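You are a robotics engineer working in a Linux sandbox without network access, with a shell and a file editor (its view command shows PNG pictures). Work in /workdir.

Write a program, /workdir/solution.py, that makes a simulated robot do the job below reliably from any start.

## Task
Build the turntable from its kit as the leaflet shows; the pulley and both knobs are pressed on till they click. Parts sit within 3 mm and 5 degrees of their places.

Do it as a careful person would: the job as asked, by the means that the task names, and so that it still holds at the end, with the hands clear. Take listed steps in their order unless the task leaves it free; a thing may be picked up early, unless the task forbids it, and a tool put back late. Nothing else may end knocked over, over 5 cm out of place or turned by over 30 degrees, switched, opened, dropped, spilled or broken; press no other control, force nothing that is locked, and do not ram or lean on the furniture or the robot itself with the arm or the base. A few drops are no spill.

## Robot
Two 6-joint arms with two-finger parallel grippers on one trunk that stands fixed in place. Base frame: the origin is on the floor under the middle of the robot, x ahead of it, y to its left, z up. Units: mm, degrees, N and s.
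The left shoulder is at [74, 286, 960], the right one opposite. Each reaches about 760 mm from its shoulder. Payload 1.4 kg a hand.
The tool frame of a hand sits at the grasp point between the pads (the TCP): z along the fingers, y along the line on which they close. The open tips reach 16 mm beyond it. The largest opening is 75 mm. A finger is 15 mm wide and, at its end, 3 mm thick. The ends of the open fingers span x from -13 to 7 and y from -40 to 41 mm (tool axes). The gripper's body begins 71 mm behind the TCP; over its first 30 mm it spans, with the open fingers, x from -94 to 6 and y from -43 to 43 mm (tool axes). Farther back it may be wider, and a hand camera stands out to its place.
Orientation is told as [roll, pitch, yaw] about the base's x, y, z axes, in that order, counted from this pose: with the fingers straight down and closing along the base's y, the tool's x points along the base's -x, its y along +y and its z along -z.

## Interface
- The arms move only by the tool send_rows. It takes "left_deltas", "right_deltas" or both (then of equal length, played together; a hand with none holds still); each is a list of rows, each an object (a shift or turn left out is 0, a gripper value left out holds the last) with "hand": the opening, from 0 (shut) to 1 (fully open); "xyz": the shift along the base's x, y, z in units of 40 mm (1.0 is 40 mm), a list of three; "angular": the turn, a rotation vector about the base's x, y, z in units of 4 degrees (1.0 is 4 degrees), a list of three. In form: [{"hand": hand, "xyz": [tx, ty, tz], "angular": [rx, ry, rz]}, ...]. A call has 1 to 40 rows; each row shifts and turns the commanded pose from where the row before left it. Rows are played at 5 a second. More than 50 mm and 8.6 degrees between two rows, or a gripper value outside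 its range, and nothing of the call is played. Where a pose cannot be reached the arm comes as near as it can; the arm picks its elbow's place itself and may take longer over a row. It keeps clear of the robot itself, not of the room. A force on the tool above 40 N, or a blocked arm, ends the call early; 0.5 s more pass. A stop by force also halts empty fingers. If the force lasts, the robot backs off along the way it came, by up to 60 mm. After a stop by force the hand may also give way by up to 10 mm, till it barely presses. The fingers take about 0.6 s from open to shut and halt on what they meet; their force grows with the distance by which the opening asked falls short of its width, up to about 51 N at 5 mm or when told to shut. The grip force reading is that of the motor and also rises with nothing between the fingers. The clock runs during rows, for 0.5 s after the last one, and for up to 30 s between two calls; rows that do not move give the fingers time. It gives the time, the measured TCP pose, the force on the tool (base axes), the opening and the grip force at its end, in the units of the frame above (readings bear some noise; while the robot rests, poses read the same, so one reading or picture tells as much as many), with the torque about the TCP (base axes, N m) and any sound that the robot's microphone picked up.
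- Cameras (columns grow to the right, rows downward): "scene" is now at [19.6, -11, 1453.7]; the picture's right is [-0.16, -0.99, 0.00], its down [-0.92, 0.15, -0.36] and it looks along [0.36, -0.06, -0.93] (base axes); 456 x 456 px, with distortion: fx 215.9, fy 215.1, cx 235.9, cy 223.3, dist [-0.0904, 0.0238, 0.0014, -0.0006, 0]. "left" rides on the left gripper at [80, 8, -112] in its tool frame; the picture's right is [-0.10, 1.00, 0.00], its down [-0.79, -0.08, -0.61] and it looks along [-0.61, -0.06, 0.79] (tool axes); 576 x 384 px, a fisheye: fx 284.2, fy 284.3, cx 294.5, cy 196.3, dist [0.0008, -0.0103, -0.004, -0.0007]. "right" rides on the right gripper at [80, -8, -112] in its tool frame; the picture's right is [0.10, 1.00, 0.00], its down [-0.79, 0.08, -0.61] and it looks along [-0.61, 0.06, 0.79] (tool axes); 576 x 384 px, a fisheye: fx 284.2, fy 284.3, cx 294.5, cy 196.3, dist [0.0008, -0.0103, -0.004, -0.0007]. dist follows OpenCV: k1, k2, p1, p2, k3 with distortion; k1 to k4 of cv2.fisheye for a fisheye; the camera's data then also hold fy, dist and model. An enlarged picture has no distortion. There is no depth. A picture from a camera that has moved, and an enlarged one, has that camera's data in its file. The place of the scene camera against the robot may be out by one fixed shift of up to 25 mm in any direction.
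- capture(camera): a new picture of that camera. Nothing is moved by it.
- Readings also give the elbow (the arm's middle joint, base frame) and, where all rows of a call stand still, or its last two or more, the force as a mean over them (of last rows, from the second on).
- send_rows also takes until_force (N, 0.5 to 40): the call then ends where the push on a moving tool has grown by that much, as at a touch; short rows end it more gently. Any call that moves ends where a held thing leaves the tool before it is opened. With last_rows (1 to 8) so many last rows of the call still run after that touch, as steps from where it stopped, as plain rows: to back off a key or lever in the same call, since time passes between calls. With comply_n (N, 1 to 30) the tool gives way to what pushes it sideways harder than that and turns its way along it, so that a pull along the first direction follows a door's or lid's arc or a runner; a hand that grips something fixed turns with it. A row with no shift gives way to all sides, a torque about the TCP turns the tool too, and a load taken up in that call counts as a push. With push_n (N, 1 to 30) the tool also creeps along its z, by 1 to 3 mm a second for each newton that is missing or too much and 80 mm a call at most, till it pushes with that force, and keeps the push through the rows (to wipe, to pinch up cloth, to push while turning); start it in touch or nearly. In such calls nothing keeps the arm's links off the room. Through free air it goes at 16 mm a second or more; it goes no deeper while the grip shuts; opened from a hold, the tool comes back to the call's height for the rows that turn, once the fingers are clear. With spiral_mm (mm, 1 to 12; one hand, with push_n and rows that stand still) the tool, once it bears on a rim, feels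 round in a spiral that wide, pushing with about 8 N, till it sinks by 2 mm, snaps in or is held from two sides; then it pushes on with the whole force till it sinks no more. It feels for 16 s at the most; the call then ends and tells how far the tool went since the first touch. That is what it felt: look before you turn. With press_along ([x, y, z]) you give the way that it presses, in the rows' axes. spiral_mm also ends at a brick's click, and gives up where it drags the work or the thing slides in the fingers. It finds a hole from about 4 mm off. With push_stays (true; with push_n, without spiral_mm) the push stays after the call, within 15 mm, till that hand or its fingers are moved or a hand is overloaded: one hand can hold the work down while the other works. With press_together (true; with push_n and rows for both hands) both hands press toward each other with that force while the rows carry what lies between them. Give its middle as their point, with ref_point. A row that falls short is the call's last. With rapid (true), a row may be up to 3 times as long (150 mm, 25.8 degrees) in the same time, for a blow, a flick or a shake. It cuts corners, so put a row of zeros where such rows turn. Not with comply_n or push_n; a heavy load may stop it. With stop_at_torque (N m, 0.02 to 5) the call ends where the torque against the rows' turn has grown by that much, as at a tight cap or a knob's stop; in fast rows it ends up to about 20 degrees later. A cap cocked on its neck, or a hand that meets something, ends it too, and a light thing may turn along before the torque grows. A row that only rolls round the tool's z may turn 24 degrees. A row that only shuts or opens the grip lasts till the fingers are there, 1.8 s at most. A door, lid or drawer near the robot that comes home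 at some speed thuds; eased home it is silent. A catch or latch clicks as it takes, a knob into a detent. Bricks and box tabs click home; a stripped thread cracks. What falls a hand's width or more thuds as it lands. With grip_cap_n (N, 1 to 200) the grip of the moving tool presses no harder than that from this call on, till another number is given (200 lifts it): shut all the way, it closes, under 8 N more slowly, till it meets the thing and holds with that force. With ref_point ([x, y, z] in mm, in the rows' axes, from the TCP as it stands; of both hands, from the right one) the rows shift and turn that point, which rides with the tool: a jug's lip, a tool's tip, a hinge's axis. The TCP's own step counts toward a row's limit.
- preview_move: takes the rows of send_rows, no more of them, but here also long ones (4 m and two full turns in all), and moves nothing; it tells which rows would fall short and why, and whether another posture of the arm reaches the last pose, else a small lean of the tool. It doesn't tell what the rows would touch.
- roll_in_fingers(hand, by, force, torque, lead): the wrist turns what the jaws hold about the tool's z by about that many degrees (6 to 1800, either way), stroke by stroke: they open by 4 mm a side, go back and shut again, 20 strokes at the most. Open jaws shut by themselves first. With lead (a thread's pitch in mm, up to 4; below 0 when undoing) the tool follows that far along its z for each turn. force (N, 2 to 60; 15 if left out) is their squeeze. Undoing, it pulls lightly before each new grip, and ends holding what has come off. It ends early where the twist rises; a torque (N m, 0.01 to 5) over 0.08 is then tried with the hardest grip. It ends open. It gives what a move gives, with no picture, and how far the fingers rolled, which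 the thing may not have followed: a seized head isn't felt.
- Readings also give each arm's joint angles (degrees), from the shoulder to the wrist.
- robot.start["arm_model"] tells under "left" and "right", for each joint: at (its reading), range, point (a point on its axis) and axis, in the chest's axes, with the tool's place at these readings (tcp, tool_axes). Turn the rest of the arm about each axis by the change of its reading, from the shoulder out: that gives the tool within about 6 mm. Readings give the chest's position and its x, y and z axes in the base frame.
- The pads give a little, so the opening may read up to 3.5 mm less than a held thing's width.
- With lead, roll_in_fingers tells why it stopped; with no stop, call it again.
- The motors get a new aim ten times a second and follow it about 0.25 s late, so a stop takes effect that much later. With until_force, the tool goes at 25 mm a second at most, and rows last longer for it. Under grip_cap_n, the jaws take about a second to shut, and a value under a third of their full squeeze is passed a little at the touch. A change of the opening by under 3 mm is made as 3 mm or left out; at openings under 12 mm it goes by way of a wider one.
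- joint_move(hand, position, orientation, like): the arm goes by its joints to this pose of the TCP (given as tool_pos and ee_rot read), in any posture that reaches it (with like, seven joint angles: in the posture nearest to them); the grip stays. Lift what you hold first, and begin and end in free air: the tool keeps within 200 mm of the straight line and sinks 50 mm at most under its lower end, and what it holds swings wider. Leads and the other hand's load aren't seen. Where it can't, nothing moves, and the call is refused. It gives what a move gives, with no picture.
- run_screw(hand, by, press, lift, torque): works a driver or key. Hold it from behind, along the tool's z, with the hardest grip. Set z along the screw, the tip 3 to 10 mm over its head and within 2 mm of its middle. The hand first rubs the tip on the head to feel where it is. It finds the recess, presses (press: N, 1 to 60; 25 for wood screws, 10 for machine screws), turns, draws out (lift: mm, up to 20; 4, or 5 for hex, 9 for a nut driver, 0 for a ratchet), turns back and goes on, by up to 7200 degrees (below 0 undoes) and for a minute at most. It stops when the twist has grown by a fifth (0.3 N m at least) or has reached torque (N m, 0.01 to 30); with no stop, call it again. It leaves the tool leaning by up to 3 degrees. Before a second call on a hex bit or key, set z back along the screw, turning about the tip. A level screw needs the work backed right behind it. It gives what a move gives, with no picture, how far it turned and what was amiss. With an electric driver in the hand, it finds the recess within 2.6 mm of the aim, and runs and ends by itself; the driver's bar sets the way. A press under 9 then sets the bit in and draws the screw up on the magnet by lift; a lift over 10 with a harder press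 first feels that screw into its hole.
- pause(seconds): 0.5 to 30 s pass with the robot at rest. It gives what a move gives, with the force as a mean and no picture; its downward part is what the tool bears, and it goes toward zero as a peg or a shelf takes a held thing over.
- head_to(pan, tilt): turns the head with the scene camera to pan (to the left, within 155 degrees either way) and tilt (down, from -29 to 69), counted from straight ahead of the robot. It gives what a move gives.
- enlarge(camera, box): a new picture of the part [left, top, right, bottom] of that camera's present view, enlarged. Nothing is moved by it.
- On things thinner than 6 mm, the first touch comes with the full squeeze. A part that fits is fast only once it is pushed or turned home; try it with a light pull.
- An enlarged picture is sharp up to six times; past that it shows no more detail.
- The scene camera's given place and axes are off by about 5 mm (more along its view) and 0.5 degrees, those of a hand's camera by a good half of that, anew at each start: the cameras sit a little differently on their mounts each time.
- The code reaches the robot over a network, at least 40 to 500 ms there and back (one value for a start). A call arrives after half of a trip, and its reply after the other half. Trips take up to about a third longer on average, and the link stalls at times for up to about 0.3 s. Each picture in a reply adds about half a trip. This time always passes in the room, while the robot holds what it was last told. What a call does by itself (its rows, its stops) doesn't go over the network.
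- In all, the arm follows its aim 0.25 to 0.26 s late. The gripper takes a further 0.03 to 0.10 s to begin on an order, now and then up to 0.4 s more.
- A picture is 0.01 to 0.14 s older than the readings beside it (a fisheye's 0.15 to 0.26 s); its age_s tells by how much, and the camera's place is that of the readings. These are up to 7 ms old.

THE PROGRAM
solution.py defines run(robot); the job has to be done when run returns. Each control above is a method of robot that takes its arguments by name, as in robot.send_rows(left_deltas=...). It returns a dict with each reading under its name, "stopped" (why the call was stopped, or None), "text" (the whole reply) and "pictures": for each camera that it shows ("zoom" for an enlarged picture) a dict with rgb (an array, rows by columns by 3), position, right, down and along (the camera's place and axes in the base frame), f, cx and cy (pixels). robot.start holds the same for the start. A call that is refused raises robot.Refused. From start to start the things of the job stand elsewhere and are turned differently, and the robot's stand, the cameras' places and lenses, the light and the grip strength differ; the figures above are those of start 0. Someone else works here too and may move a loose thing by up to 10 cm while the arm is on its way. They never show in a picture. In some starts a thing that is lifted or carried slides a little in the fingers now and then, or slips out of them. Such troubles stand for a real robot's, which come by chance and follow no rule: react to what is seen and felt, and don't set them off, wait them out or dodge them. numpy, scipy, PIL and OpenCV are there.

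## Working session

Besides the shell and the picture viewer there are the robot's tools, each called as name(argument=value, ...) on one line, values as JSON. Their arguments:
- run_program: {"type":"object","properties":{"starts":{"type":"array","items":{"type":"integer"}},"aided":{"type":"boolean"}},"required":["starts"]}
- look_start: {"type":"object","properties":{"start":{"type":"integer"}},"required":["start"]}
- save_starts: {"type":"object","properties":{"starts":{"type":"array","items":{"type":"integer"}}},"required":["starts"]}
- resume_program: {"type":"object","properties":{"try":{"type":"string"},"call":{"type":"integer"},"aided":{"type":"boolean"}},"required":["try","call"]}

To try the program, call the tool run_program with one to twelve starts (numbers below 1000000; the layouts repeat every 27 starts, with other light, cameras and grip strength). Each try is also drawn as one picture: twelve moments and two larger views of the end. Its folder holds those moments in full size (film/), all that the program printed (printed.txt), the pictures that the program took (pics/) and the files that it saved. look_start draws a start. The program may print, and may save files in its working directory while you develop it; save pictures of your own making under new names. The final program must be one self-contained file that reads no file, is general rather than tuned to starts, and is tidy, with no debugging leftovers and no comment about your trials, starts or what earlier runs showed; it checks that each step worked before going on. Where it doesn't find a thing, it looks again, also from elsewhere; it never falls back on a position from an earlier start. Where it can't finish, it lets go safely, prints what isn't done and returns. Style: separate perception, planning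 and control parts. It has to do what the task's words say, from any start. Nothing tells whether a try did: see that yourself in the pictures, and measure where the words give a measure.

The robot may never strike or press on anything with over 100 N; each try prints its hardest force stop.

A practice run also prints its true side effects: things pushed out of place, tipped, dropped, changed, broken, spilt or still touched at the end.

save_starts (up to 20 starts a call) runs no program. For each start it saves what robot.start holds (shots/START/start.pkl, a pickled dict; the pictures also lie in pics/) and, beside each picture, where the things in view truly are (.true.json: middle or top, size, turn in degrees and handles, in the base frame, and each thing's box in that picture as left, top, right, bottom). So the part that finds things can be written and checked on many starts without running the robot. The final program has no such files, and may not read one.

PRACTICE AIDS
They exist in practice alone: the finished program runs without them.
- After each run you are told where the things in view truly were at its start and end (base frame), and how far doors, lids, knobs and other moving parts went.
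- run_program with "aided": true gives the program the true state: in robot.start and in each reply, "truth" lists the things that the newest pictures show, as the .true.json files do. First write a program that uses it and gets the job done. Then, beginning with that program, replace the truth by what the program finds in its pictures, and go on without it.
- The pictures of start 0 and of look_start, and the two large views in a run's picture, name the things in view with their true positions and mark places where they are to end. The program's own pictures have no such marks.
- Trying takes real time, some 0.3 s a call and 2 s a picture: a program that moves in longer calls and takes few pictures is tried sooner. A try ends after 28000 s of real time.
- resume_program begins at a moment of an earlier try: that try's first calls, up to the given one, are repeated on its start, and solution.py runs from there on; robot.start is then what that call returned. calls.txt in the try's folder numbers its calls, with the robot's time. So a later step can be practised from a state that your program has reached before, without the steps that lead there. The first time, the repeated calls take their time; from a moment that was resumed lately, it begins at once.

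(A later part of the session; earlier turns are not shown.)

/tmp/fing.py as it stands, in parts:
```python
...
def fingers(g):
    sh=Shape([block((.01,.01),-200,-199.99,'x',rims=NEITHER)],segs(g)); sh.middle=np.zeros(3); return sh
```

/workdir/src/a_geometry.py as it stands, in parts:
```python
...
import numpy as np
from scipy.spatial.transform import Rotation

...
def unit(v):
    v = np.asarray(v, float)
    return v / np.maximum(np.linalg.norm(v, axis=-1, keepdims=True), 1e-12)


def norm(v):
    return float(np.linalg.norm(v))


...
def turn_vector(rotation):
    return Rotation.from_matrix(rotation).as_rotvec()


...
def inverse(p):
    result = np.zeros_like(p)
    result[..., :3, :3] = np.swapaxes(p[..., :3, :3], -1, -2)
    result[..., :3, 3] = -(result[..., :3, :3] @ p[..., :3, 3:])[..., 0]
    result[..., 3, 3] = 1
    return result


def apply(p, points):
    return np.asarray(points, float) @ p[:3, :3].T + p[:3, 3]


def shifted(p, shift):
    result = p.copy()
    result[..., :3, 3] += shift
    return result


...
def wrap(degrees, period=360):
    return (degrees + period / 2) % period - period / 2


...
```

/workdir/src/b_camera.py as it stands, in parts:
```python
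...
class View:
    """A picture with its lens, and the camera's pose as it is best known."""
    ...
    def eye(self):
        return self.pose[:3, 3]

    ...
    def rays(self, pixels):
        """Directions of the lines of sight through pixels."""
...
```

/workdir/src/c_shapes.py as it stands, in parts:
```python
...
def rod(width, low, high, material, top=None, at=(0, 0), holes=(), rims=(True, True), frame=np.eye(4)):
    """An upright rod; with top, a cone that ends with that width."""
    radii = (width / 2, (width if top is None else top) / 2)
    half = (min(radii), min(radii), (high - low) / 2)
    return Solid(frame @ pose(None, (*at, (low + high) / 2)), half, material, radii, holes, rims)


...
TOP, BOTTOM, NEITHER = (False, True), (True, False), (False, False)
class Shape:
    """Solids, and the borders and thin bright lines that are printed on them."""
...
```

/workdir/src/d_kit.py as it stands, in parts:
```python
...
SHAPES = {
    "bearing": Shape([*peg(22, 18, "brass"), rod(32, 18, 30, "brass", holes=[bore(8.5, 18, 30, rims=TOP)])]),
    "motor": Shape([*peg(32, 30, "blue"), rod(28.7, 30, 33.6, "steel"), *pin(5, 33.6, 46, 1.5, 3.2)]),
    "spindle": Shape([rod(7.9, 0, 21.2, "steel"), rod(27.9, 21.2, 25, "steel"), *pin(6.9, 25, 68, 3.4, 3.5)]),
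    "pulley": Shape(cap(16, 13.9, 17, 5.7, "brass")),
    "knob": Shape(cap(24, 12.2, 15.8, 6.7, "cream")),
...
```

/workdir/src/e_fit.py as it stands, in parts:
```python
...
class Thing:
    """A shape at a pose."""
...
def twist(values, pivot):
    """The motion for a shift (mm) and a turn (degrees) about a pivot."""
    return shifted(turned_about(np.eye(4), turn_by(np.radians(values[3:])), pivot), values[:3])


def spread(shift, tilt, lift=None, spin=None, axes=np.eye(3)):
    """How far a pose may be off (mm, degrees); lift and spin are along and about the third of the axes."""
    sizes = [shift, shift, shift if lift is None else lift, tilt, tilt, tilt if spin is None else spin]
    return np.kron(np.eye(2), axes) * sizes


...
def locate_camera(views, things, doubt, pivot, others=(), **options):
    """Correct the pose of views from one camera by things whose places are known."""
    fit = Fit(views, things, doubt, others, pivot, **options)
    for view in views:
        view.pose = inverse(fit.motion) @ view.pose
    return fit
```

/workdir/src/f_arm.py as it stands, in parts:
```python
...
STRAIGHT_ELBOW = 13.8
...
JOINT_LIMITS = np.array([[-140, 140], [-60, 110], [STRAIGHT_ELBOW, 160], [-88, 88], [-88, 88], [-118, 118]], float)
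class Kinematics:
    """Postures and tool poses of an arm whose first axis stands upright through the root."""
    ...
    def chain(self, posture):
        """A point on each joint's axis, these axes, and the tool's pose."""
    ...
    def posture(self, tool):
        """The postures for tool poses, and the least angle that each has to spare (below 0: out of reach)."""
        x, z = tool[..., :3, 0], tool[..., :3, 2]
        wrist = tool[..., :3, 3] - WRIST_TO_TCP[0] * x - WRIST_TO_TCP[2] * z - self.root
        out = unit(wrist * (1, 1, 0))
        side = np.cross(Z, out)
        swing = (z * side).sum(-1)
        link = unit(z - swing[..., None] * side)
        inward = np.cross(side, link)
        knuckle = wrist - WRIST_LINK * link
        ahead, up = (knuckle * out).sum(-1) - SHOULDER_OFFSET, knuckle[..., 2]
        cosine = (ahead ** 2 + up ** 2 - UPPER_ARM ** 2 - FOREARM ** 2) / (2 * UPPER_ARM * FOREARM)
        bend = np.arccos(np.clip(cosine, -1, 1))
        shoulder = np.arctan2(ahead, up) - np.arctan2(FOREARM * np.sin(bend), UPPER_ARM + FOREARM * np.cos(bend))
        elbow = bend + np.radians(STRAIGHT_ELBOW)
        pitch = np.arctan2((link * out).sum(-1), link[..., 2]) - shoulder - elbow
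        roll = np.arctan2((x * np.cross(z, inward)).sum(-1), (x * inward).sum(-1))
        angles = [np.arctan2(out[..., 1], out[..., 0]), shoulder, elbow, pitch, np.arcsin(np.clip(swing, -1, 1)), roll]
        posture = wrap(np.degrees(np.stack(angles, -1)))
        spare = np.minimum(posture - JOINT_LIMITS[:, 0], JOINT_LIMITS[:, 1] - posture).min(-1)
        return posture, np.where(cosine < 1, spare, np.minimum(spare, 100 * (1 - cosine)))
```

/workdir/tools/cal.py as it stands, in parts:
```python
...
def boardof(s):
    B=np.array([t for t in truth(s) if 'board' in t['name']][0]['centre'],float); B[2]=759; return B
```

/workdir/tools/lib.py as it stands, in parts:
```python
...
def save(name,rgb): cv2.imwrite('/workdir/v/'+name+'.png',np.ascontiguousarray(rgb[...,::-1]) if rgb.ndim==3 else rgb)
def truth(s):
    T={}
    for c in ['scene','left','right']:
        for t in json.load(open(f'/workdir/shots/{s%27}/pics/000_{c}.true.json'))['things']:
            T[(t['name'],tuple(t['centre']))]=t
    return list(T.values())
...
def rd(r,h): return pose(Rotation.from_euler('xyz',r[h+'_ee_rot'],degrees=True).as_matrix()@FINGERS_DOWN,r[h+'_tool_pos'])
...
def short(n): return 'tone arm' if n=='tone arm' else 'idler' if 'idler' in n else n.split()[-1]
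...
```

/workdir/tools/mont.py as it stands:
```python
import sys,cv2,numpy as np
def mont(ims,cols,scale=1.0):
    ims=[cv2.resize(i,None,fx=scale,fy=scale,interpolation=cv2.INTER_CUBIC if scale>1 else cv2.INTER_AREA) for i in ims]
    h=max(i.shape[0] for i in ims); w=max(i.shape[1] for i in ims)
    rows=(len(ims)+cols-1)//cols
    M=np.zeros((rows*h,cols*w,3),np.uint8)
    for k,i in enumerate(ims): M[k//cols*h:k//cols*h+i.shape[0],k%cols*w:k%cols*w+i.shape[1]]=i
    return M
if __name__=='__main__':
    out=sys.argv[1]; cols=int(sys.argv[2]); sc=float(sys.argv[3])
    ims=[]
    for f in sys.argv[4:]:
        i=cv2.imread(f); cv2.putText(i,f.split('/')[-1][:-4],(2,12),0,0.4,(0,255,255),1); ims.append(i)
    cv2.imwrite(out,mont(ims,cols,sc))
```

View /workdir/start0/pics/000_scene.png

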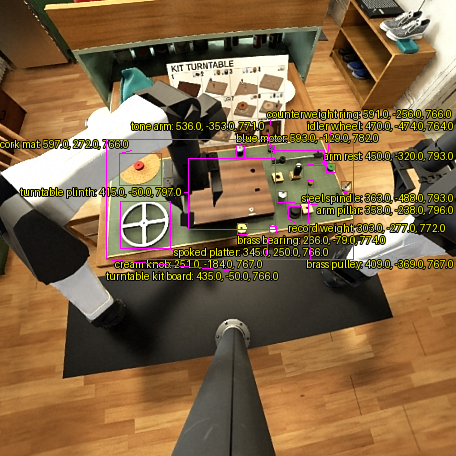

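View /workdir/v/det13.png

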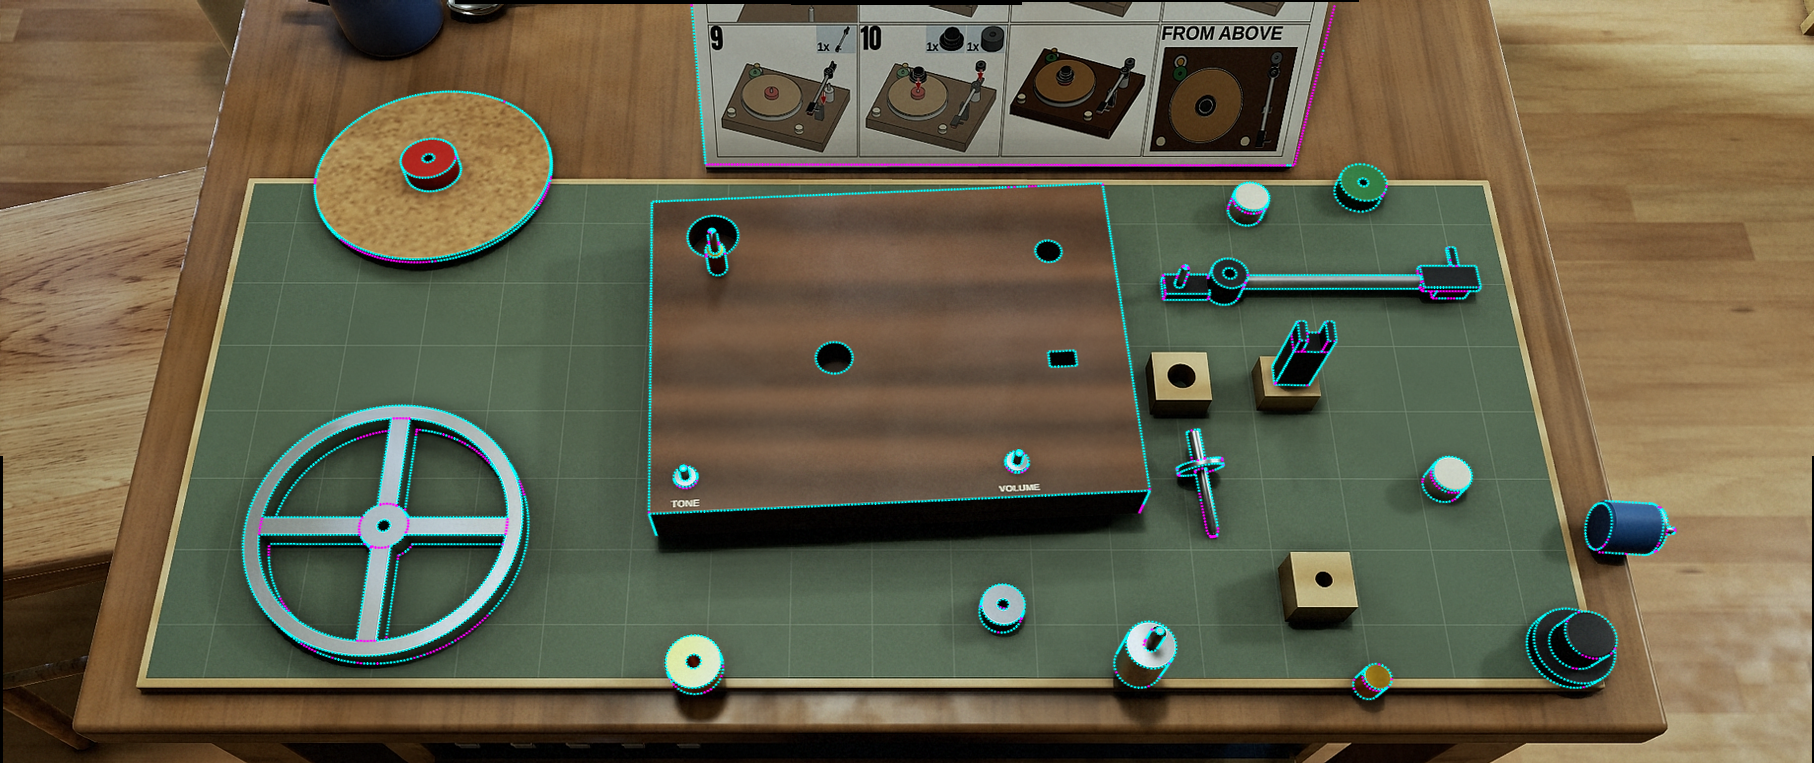

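```bash
cd /workdir && cat > /tmp/lay.py <<'E'
import sys; sys.path.insert(0,'/workdir/tools')
from lib import *
for s in range(27):
    T=truth(s); B=np.array([t for t in T if 'board' in t['name']][0]['centre'],float)
    P=[t for t in T if 'plinth' in t['name']][0]
    o=[]
    for t in T:
        n=short(t['name'])
        if n in SHAPES:
            c=np.array(t['centre']); dl=norm(c[:2]-(60,300)); dr=norm(c[:2]-(60,-300))
            if min(dl,dr)>560 or t['tilt']>10: o.append(f"{n}{'L' if dl<dr else 'R'}{min(dl,dr):.0f}"+(f"t{t['tilt']:.0f}" if t['tilt']>10 else ''))
    print(s,B[:2],np.array(P['centre'][:2]),P['yaw'],' '.join(o))
E
python3 /tmp/lay.py
```

```text
0 [435. -50.] [415. -50.] -90.0 
1 [535.  50.] [515.  83.] 6.0 matL652 idlerR627 tone armR560 ringR576t26
2 [485.  50.] [465.  50.] -90.0 matL600 pillarL639 knobR525t86
3 [535.   0.] [494.  20.] -176.0 matL618 motorR644 tone armR576 ringR281t90 knobR567t32
4 [485.   0.] [520.  10.] 80.0 matL611 idlerR592 pillarR592 knobR228t31
5 [435.   0.] [415.   0.] -90.0 
6 [485.   0.] [465.   0.] -90.0 spindleR578 matL562 weightR348t19 pillarL650 ringR513t32
7 [529. -94.] [534. -16.] 178.0 bearingR468t77 matL620 tone armR576 knobR638
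8 [ 535. -100.] [ 539. -116.] 174.0 matL624 idlerR566 pillarR626 tone armR585 knobR667
9 [435. 100.] [415. 100.] -90.0 tone armR581 pulleyR469t88
10 [485.  50.] [465.  50.] -90.0 motorL624 pillarR702t90 knobR629
11 [ 435. -100.] [ 415. -100.] -90.0 knobR546t86
12 [485. -50.] [483. -33.] -163.0 matL582 idlerR262t32 pillarR608 knobR434t29
13 [435.   0.] [463. -11.] -87.0 spindleR330t104 matL568 motorR337t90
14 [485.  50.] [533.  43.] 100.0 matL590 pillarR599 knobR411t33 knobR603
15 [485. -50.] [465. -50.] -90.0 matL577 pillarR614 pulleyR593
16 [435.  50.] [415.  50.] -90.0 knobR276t86
17 [535.  50.] [495.  82.] 84.0 matL652 motorR650 idlerR595t31 tone armR578
18 [ 485. -100.] [ 465. -100.] -90.0 matL587 pillarR671t90
19 [431. -41.] [411. -40.] -90.0 motorR525t90 pillarL570
20 [485. 100.] [483. 136.] -97.0 matL593 idlerR241t23 ringR231t37 pulleyR265t88 knobR298t31 knobR633t31
21 [485.   0.] [392.  38.] -93.0 bearingR599 spindleR278t104 matL590 idlerR300t30 pillarR616 ringR522t29
22 [432.  -4.] [412.  -4.] -90.0 spindleR255t104
23 [485.   0.] [455.  52.] -10.0 matL575
24 [535.  50.] [515.  50.] -90.0 matL645 weightR347t21 tone armR578 knobR506t30
25 [485.  50.] [465.  50.] -90.0 motorR598 ringR248t26 pulleyR252t90
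26 [535. 100.] [515. 100.] -90.0 matL611 idlerR444t20 pillarR647 tone armR584 ringR537t29 knobR638
```

```bash
cd /workdir && cat > /tmp/ekf.py <<'E'
import sys; sys.path.insert(0,'/workdir/tools')
from cal import *
from scipy.optimize import minimize
D=[]
for s in (0,7,13,10,25,2):
    C=pickle.load(open(f'runs/007_start{s}/cal.pkl','rb')); B=boardof(s)
    for h in ('left','right'):
        K=Kinematics((60,300 if h=='left' else -300,960)); o=[]
        for c in C:
            if c['h']!=h: continue
            v=View(c['pic']); T=rd(c['read'],h); A=shifted(c['pose']@inverse(v.told)@T,B)
            q=K.posture(T)[0]; o.append((q,K.posture(A)[0]-q,T,A))
        D.append((s,h,K,o)); print(s,h,len(o))
        if s in(0,13):
            for q,d,T,A in o: print('   ',q.round(0),d,A[:3,3]-T[:3,3])
pickle.dump([(s,h,o) for s,h,K,o in D],open('/tmp/ekf.pkl','wb'))
E
python3 /tmp/ekf.py
```

```text
0 left 9
    [-8. 21. 95. 64.  0. -8.] [-0.41 -0.77 -0.6   1.71  0.35 -0.11] [-3.7  -0.84  7.44]
    [-12.  -3. 147.   1.   7. -10.] [-0.83 -2.22  0.53  2.29  0.8  -0.72] [-7.98 -0.77  4.14]
    [-4. 46. 72. 32.  2. -3.] [-0.32 -2.27  3.44 -1.35  0.75 -0.11] [-8.02 -0.3   2.72]
    [-3. 67. 19. 77.  1. -3.] [-0.42 -4.52  7.98 -3.13  0.58 -0.1 ] [-6.1  -1.89  4.06]
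    [-29.  31.  92.  22.  -1.   1.] [-0.31 -1.05  0.63  1.35  0.83  0.12] [-6.37  3.39  2.56]
    [-29.  68.  21.  84.  -7.  40.] [ 0.14 -1.88  2.62 -0.13  1.04  0.25] [-2.35  6.37  4.99]
    [-40.   1. 134.  10.  -0.   0.] [-0.62 -1.69  0.25  2.28  0.9   0.12] [-6.58  4.28  4.05]
    [-42.  25. 101.  49.  -2.  28.] [-0.19 -0.7  -0.43  1.92  1.06  0.04] [-1.89  4.38  6.58]
    [-42.  54.  54.  67.  -0.  -2.] [-0.47 -0.91  0.85  0.71  0.99  0.04] [-4.46  2.91  3.91]
0 right 14
    [  4. -11. 138.  28.  -2.   4.] [ 0.77 -3.02  1.12  1.   -0.65 -0.1 ] [-6.79  1.    5.85]
    [-23.   2. 132.  12. -10.  14.] [ 0.18 -2.95  2.46 -0.52 -0.15 -0.46] [-7.88  3.62  3.87]
    [-15.   8. 126.  28. -24.  51.] [ 0.99 -2.63  2.61 -1.25 -0.03 -0.04] [-4.56  6.85  2.64]
    [ -7.   6. 127.   6.   5.  -5.] [-0.21 -2.53  1.93 -0.22 -0.17 -0.81] [-7.39 -1.62  5.07]
    [-20.  21. 110.  14.   0.   0.] [ 0.21 -3.13  3.96 -2.25 -0.36 -0.97] [-9.29  3.16  4.19]
    [-6. 56. 41. 72.  1. -6.] [-0.14 -3.96  6.34 -3.31 -0.28 -0.76] [-5.92 -2.04  4.42]
    [-0. 28. 99. 13.  7. -8.] [ 0.4  -2.06  2.47 -1.13 -0.99 -0.59] [-6.39  0.1   4.03]
    [-10.  55.  49.  77.  25. -89.] [-0.51 -1.28  1.86 -1.48 -0.32 -1.71] [ 0.99 -5.59  2.07]
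    [ -6.  50.  57.  65. -24.  72.] [ 0.75 -2.37  3.72 -2.29 -0.13  0.05] [-2.55  6.31  2.73]
    [16. 39. 81. 20.  3. -3.] [ 0.5  -2.    2.23 -0.34 -1.32 -0.73] [-6.91 -1.69  4.84]
    [  6.  -9. 141.  15.  24. -32.] [-0.03 -2.48  0.84  0.95 -0.72 -1.31] [-3.95 -3.45  5.14]
    [ 33.  -7. 142.   8.  17. -21.] [ 0.76 -2.42  1.08  0.73 -1.63 -1.16] [-3.62 -4.02  4.01]
    [ 24.  33.  86.  51.   3. -16.] [ 0.62 -1.81  1.85 -0.74 -1.17 -0.52] [-3.84 -1.07  4.43]
    [ 37.  23. 104.  23.   4.  -7.] [ 0.55 -1.34  1.27 -0.26 -1.45 -0.83] [-2.9  -3.09  3.01]
7 left 0
7 right 4
13 left 0
13 right 8
    [16. 26. 97. 57. -0. -0.] [ 0.2   2.9  -3.74  4.63 -1.66  1.52] [-1.96 -3.15  0.79]
    [ 25.   5. 124.  31. -30.  54.] [-0.22  2.78 -1.85  2.49 -1.55  1.44] [-0.17 -5.72 -6.68]
    [  7.   5. 125.  31.  30. -54.] [ 0.7   2.4  -1.78  2.43 -2.39  1.63] [-3.27 -2.65 -8.08]
    [ 16.  -7. 139.   7.   0.  -0.] [-0.08  3.96 -2.81  3.04 -1.69  1.25] [  1.09  -4.3  -11.13]
    [-32.  28.  95.  57.  -0.   0.] [ 1.45  2.49 -2.35  3.89 -0.66  2.64] [-1.54 10.89 -2.52]
    [-23.   6. 123.  31. -29.  53.] [ 1.49  2.73 -2.37  4.73 -0.96  3.62] [-2.27  8.72 -6.52]
    [-40.   6. 123.  31.  30. -54.] [ 1.79  1.95 -0.3   1.07 -1.58  3.74] [ -2.08  11.32 -11.28]
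    [-31.  -5. 138.   8.  -0.   0.] [ 1.35  2.76 -0.68  1.93 -1.48  3.27] [ -2.81   8.73 -14.92]
10 left 0
10 right 2
25 left 0
25 right 4
2 left 0
2 right 4
```

```bash
cd /workdir && cat > /tmp/ekf2.py <<'E'
import sys; sys.path.insert(0,'/workdir/tools')
from lib import *
from scipy.optimize import minimize
D=pickle.load(open('/tmp/ekf.pkl','rb'))
names=['base','btilt','tshift','tturn','off123','off456','gain','harm','sag','sign','len','play123','play456','nshift','nturn']
def blocks(K,q):
    P,A,T=K.chain(q); p=T[:3,3]
    J=np.vstack([np.radians(np.cross(A,p-P)).T,A.T])
    com=apply(T,(-30,0,-100)); lever=np.cross(A,com-P)[:,2]
    R=T[:3,:3]; O=np.zeros((3,3))
    return dict(base=np.vstack([np.eye(3),O]),btilt=np.vstack([np.radians(np.cross([X,Y],p-K.root)).T,np.array([X,Y]).T]),tshift=np.vstack([R,O]),tturn=np.vstack([O,R]),
      off123=J[:,:3],off456=J[:,3:],gain=J*(q-[0,25,90,40,0,0])/60,harm=np.hstack([J*np.sin(np.radians(2*q)),J*np.cos(np.radians(2*q))]),sag=J*lever/300,sign=J*np.tanh(lever/10),
      len=np.vstack([np.array([unit(P[k+1]-P[k]) for k in (1,2,3)]).T,O]),play123=J[:,:3],play456=J[:,3:],nshift=np.vstack([np.eye(3),O]),nturn=np.vstack([O,np.eye(3)]))
from scipy.linalg import block_diag
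S=[]
for s,h,o in D:
    if len(o)<2: continue
    K=Kinematics((60,300 if h=='left' else -300,960)); Bs=[blocks(K,x[0]) for x in o]
    y=np.concatenate([np.r_[A[:3,3]-T[:3,3],np.degrees(turn_vector(A[:3,:3]@T[:3,:3].T))] for q,d,T,A in o])
    Ks=[]
    for n in names:
        M=block_diag(*[b[n] for b in Bs]) if n[0] in 'pn' else np.vstack([b[n] for b in Bs]); Ks.append(M@M.T)
    S.append((y,np.array(Ks)))
def nll(x):
    t=0
    for y,Ks in S:
        C=np.tensordot(x**2,Ks,1)+1e-3*np.eye(len(y)); t+=y@np.linalg.solve(C,y)+np.linalg.slogdet(C)[1]
    return t/2
r=minimize(nll,np.ones(len(names))*.5,method='L-BFGS-B'); print(r.fun,{n:round(abs(v),2) for n,v in zip(names,r.x.tolist())})
for y,Ks in S[:3]:
    C=np.tensordot(r.x**2,Ks,1)+1e-3*np.eye(len(y))
    for k in range(6,len(y),6): print(y[k:k+6]-C[k:k+6,:k]@np.linalg.solve(C[:k,:k],y[:k]))
    print()
E
OMP_NUM_THREADS=1 python3 /tmp/ekf2.py
```

```text
120.32571901326219 {'base': 5.96, 'btilt': 0.71, 'tshift': 3.7, 'tturn': 0.29, 'off123': 0.58, 'off456': 1.81, 'gain': 0.0, 'harm': 0.0, 'sag': 0.16, 'sign': 0.0, 'len': 0.0, 'play123': 0.0, 'play456': 0.0, 'nshift': 0.94, 'nturn': 0.24}
[-4.47 -0.14 -0.93 -0.12  0.17  0.32]
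[-1.12  1.26 -2.28  0.24 -0.64  0.07]
[ 0.17 -1.59 -0.19  0.07  0.1  -0.12]
[ 0.34  1.41 -0.67  0.76  0.42 -0.03]
[-0.08  2.29  0.23  0.54 -0.11  0.14]
[-0.68 -0.38  1.1   0.31  0.18 -0.32]
[ 0.56 -1.06  0.17  0.3  -0.03 -0.  ]
[-0.63  0.18 -0.98  0.23 -0.15 -0.27]

[-1.65  1.48 -2.62  0.05 -0.19 -0.01]
[ 1.42  1.21 -2.07  0.19 -0.7   0.42]
[ 0.14 -2.32  0.82 -0.11  0.24 -0.19]
[-1.12  2.11 -0.03 -0.5  -0.3   0.28]
[ 0.56 -2.13 -1.34 -0.02  0.21 -0.34]
[ 0.73  1.71  0.07 -0.37  0.38 -0.25]
[ 0.15  0.49 -0.51  0.49 -0.16  0.18]
[ 0.49 -1.62 -0.59  0.01 -0.02 -0.11]
[-1.45 -0.63  1.03 -0.81  0.73 -0.24]
[-0.03 -0.    1.47 -0.22  0.22  0.12]
[-1.46 -1.57  0.37 -0.59 -0.11  0.22]
[-0.43  0.9  -0.01 -0.21  0.07  0.09]
[ 1.15 -1.07 -0.04 -0.34  0.21 -0.05]

[ 2.48  5.15 -0.18  0.3   0.27 -0.44]
[ 5.62  0.47 -3.27  1.42  0.48  0.13]
[-1.16 -0.52  0.04  0.4   0.34 -0.14]
```

```bash
cd /workdir
python3 - <<'E'
s=open('/workdir/src/f_arm.py').read()
old=s[s.index("        posture = wrap(np.degrees(np.stack(angles, -1)))"):]
new='''        return wrap(np.degrees(np.stack(angles, -1)))


class ArmModel:
    """Where a hand truly is in the world for a given reading; a Kalman filter learns it from the hand's pictures.

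    The state holds four twists or postures: the errors of the root, of the joints and of the tool, and the
    joints' play, which is forgotten as the arm moves on.
    """

    PLAY = np.array([1.1, 1.1, 1.1, 0.3, 0.3, 0.3])
    PRIOR = np.concatenate([[12, 12, 12, 0.7, 0.7, 0.5], [1, 1, 1, 2, 2, 2], [3, 3, 3, 0.4, 0.4, 0.4], PLAY])

    def __init__(self, root):
        self.kinematics = Kinematics(root)
        self.base = np.eye(4)
        self.forget()

    def forget(self):
        self.state, self.variance = np.zeros(24), np.diag(self.PRIOR ** 2)

    def _errors(self):
        root, joints, tool, play = self.state.reshape(4, 6)
        return self.base @ twist(root, self.kinematics.root), joints, twist(tool + play, np.zeros(3))

    @property
    def root(self):
        return apply(self._errors()[0], self.kinematics.root)

    def hand_at(self, posture):
        root, joints, tool = self._errors()
        return root @ self.kinematics.tool(posture + joints) @ tool

    def posture_for(self, hands):
        """The postures to command for hand poses, and the angle that each has to spare (0 or less: out of reach)."""
        root, joints, tool = self._errors()
        true = self.kinematics.posture(inverse(root) @ hands @ inverse(tool))
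        posture = true - joints
        spare = np.minimum(posture - JOINT_LIMITS[:, 0], JOINT_LIMITS[:, 1] - posture).min(-1)
        bend = np.minimum(true[..., 2], posture[..., 2]) - STRAIGHT_ELBOW
        return posture, np.minimum(spare, 0.4 * bend)

    def forearm_at(self, posture):
        """Points along the forearm and the wrist."""
        points = apply(self._errors()[0], self.kinematics.chain(posture)[0])
        return np.array([[0, 0, 0.5, 0.5, 0, 0], [0, 0, 0.2, 0.8, 0, 0], [0, 0, 0, 1, 0, 0]]) @ points

    def travel(self, distance):
        kept = np.concatenate([np.ones(18), np.full(6, np.exp(-distance / 80))])
        fresh = np.concatenate([np.zeros(18), self.PLAY ** 2 * max(1 - kept[-1] ** 2, 0.3)])
        self.state, self.variance = self.state * kept, self.variance * np.outer(kept, kept) + np.diag(fresh)

    def _slopes(self, posture):
        """How the hand shifts and turns with each entry of the state."""
        root, joints, _ = self._errors()
        hand = self.hand_at(posture)
        points, axes, _ = self.kinematics.chain(posture + joints)
        points, axes = apply(root, np.vstack([points[[0, 0, 0]], points])), np.vstack([np.eye(3), axes]) @ root[:3, :3].T
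        turns = np.hstack([np.radians(np.cross(axes, hand[:3, 3] - points)), axes]).T
        own = np.kron(np.eye(2), hand[:3, :3])
        return np.hstack([np.vstack([root[:3, :3], np.zeros((3, 3))]), turns, own, own])

    def doubt(self, posture):
        slopes = self._slopes(posture)
        return np.linalg.cholesky(slopes @ self.variance @ slopes.T)

    def learn(self, posture, seen, variance):
        """Take in that the hand was seen at a pose, with that variance."""
        before = self.state
        for _ in range(3):
            slopes, hand = self._slopes(posture), self.hand_at(posture)
            miss = np.concatenate([(seen - hand)[:3, 3], np.degrees(turn_vector(seen[:3, :3] @ hand[:3, :3].T))])
            gain = self.variance @ slopes.T @ np.linalg.inv(slopes @ self.variance @ slopes.T + variance)
            self.state = before + gain @ (miss + slopes @ (self.state - before))
        self.variance = self.variance - gain @ slopes @ self.variance
        self.variance = (self.variance + self.variance.T) / 2


FULL_GAP = 75.0
FINGER_FRONT = 6.5
# Sections through a finger: z, the x of its back, and how far its inner and outer faces lie from the pad.
FINGER = np.array([[16.5, -6.5, 0, 3.2], [-11, -34, 1.9, 7.6], [-36, -60, 3.6, 18.3], [-51, -94, 4.6, 25],
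                   [-71, -94, 5, 26]])
# Balls round the gripper's body, its motor and its camera: x, y, z, radius.
GRIPPER_BALLS = np.array([*[(x, y, -76, 18) for x in (-10, -44, -78) for y in (-26, 0, 26)],
                          (-44, 0, -110, 30), (-44, 0, -140, 30), (-44, 0, -170, 38),
                          *[(x, 0, -128, 10) for x in (0, 20, 40, 60)], (90, -9, -125, 17), (90, 9, -125, 17)], float)
FOREARM_RADIUS = 36.0


def make_hand_balls():
    """Balls round the shut hand, and the side to which each moves as it opens."""
    balls = [(*ball, 0) for ball in GRIPPER_BALLS]
    for z in (14.9, 10, 3, -4, -11, -21, -33, -46, -60):
        back, inner, outer = (np.interp(-z, -FINGER[:, 0], FINGER[:, k]) for k in (1, 2, 3))
        radius = (outer - inner) / 2
        balls += [(x, side * (inner + radius), z, radius, side) for side in (-1, 1)
                  for x in np.linspace(FINGER_FRONT - 0.6 * radius, back + 1.4 * radius, 3)]
    balls = np.array(balls)
    return balls[:, :3], balls[:, 3], balls[:, 4]


HAND_BALLS, HAND_RADII, HAND_SIDES = make_hand_balls()


def finger_edges(gap):
    """The edges of the fingers that their hand's camera sees well."""
    runs = [((5.7, 3.3, 13.5), (5.7, 7.6, -11)), ((5.7, 8.3, -13), (5.7, 19.5, -40)),
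            ((5.7, 1.5, 16.3), (5.7, 2.3, 16.3)), ((5.7, -0.1, 14.5), (-6.7, -0.1, 14.5)),
            ((-6.7, -0.1, 14.5), (-44.3, 2.4, -22))]
    borders = [(np.array(run) + Y * gap / 2) * (1, side, 1) for run in runs for side in (-1, 1)]
    return Shape([rod(0.01, 0, 0.01, "black", rims=NEITHER)], borders)


@cache
def finger_faces(gap):
    """The planes that bound the convex pieces of both fingers."""
    return [ConvexHull([(x, side * (gap / 2 + y), z) for z, back, inner, outer in FINGER[k:k + 2]
                        for x in (FINGER_FRONT, back) for y in (inner, outer + 1)]).equations
            for k in range(len(FINGER) - 1) for side in (-1, 1)]


def fingers_hide(gap, eye, points):
    """Which points, given in the hand's frame, the fingers hide from the eye."""
    hidden = np.zeros(len(points), bool)
    for faces in finger_faces(round(gap)):
        rates = (points - eye) @ faces[:, :3].T
        shares = (0.6 - faces[:, :3] @ eye - faces[:, 3]) / np.where(rates == 0, 1e-9, rates)
        hidden |= np.where(rates < 0, shares, 0).max(1) < np.where(rates >= 0, shares, 1).min(1)
    return hidden
'''
s=s.replace(old,new).replace('"""The postures for tool poses, and the least angle that each has to spare (below 0: out of reach)."""','"""The postures for tool poses; the elbow is straight where they are too far off."""')
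open('/workdir/src/f_arm.py','w').write(s)
s=open('/workdir/src/a_geometry.py').read()
s=s.replace("from scipy.spatial.transform","from scipy.spatial import ConvexHull\nfrom scipy.spatial.transform")
open('/workdir/src/a_geometry.py','w').write(s)
E
cat > /tmp/a.py <<'E'
import sys; sys.path.insert(0,'/workdir/tools')
from lib import *
C=pickle.load(open('runs/009_start13/cal.pkl','rb')); ims=[]
c=C[0]; T=rd(c['read'],'right'); V=[View(c['pic']),View(c['zoom'])]
for v in V: v.pose=inverse(T)@v.told
f=locate_camera(V,[Thing(finger_edges(75),np.eye(4))],spread(4,0.3),np.array([5,0,14.]),step=1.5,tries=4000); M=V[0].pose; print(f.score,M[:3,3])
for c in (C[0],C[3]):
    v=View(c['pic']); v.pose=M; px=np.stack(np.meshgrid(np.arange(576),np.arange(384)),-1).reshape(-1,2)
    h=fingers_hide(c['read']['right_finger_gap'],v.eye,v.eye+400*v.rays(px)).reshape(384,576).astype(np.uint8)
    im=(255*(v.rgb/255.)**.6).astype(np.uint8); im[cv2.morphologyEx(h,cv2.MORPH_GRADIENT,np.ones((2,2)))>0]=(255,0,0); ims.append(im)
save('m',mont(ims,2,1.4))
s=pickle.load(open('shots/0/start.pkl','rb')); print({k:v for k,v in s.items() if k=='arm_model'}['arm_model']['left'].keys()); print(str(s['arm_model']['left'])[:400]); print([k for k in s])
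E
python3 /tmp/a.py
```

```text
0.7784286180038579 [  79.91   -5.61 -109.92]
dict_keys(['at', 'range', 'point', 'axis', 'slides', 'tcp', 'tool_axes'])
{'at': [46.2, 21.74, 0.0, 75.41, 82.72, 90.1, 46.02], 'range': [[-148.0, 173.0], [-88.0, 118.0], [0.0, 0.0], [2.0, 175.0], [-88.0, 88.0], [2.0, 178.0], [-118.0, 118.0]], 'point': [[60.0, 300.0, -40.9], [73.8, 285.5, 0.0], [73.8, 285.5, 0.0], [141.5, 215.0, 245.2], [314.9, 34.2, 274.3], [342.4, 5.5, 200.4], [315.2, 34.0, 165.0]], 'axis': [[0.0, 0.0, -1.0], [0.7217, 0.6922, 0.0], [0.0, 0.0, 0.0], [0
['stopped', 'text', 'clock', 'left_tool_pos', 'left_ee_rot', 'left_wrist_force', 'left_wrist_torque', 'left_finger_gap', 'left_gripper_force', 'left_joint angles', 'left_elbow', 'right_tool_pos', 'right_ee_rot', 'right_wrist_force', 'right_wrist_torque', 'right_finger_gap', 'right_gripper_force', 'right_joint angles', 'right_elbow', 'chest position', 'chest axes', 'head pan, tilt', 'pictures', 'arm_model']
```

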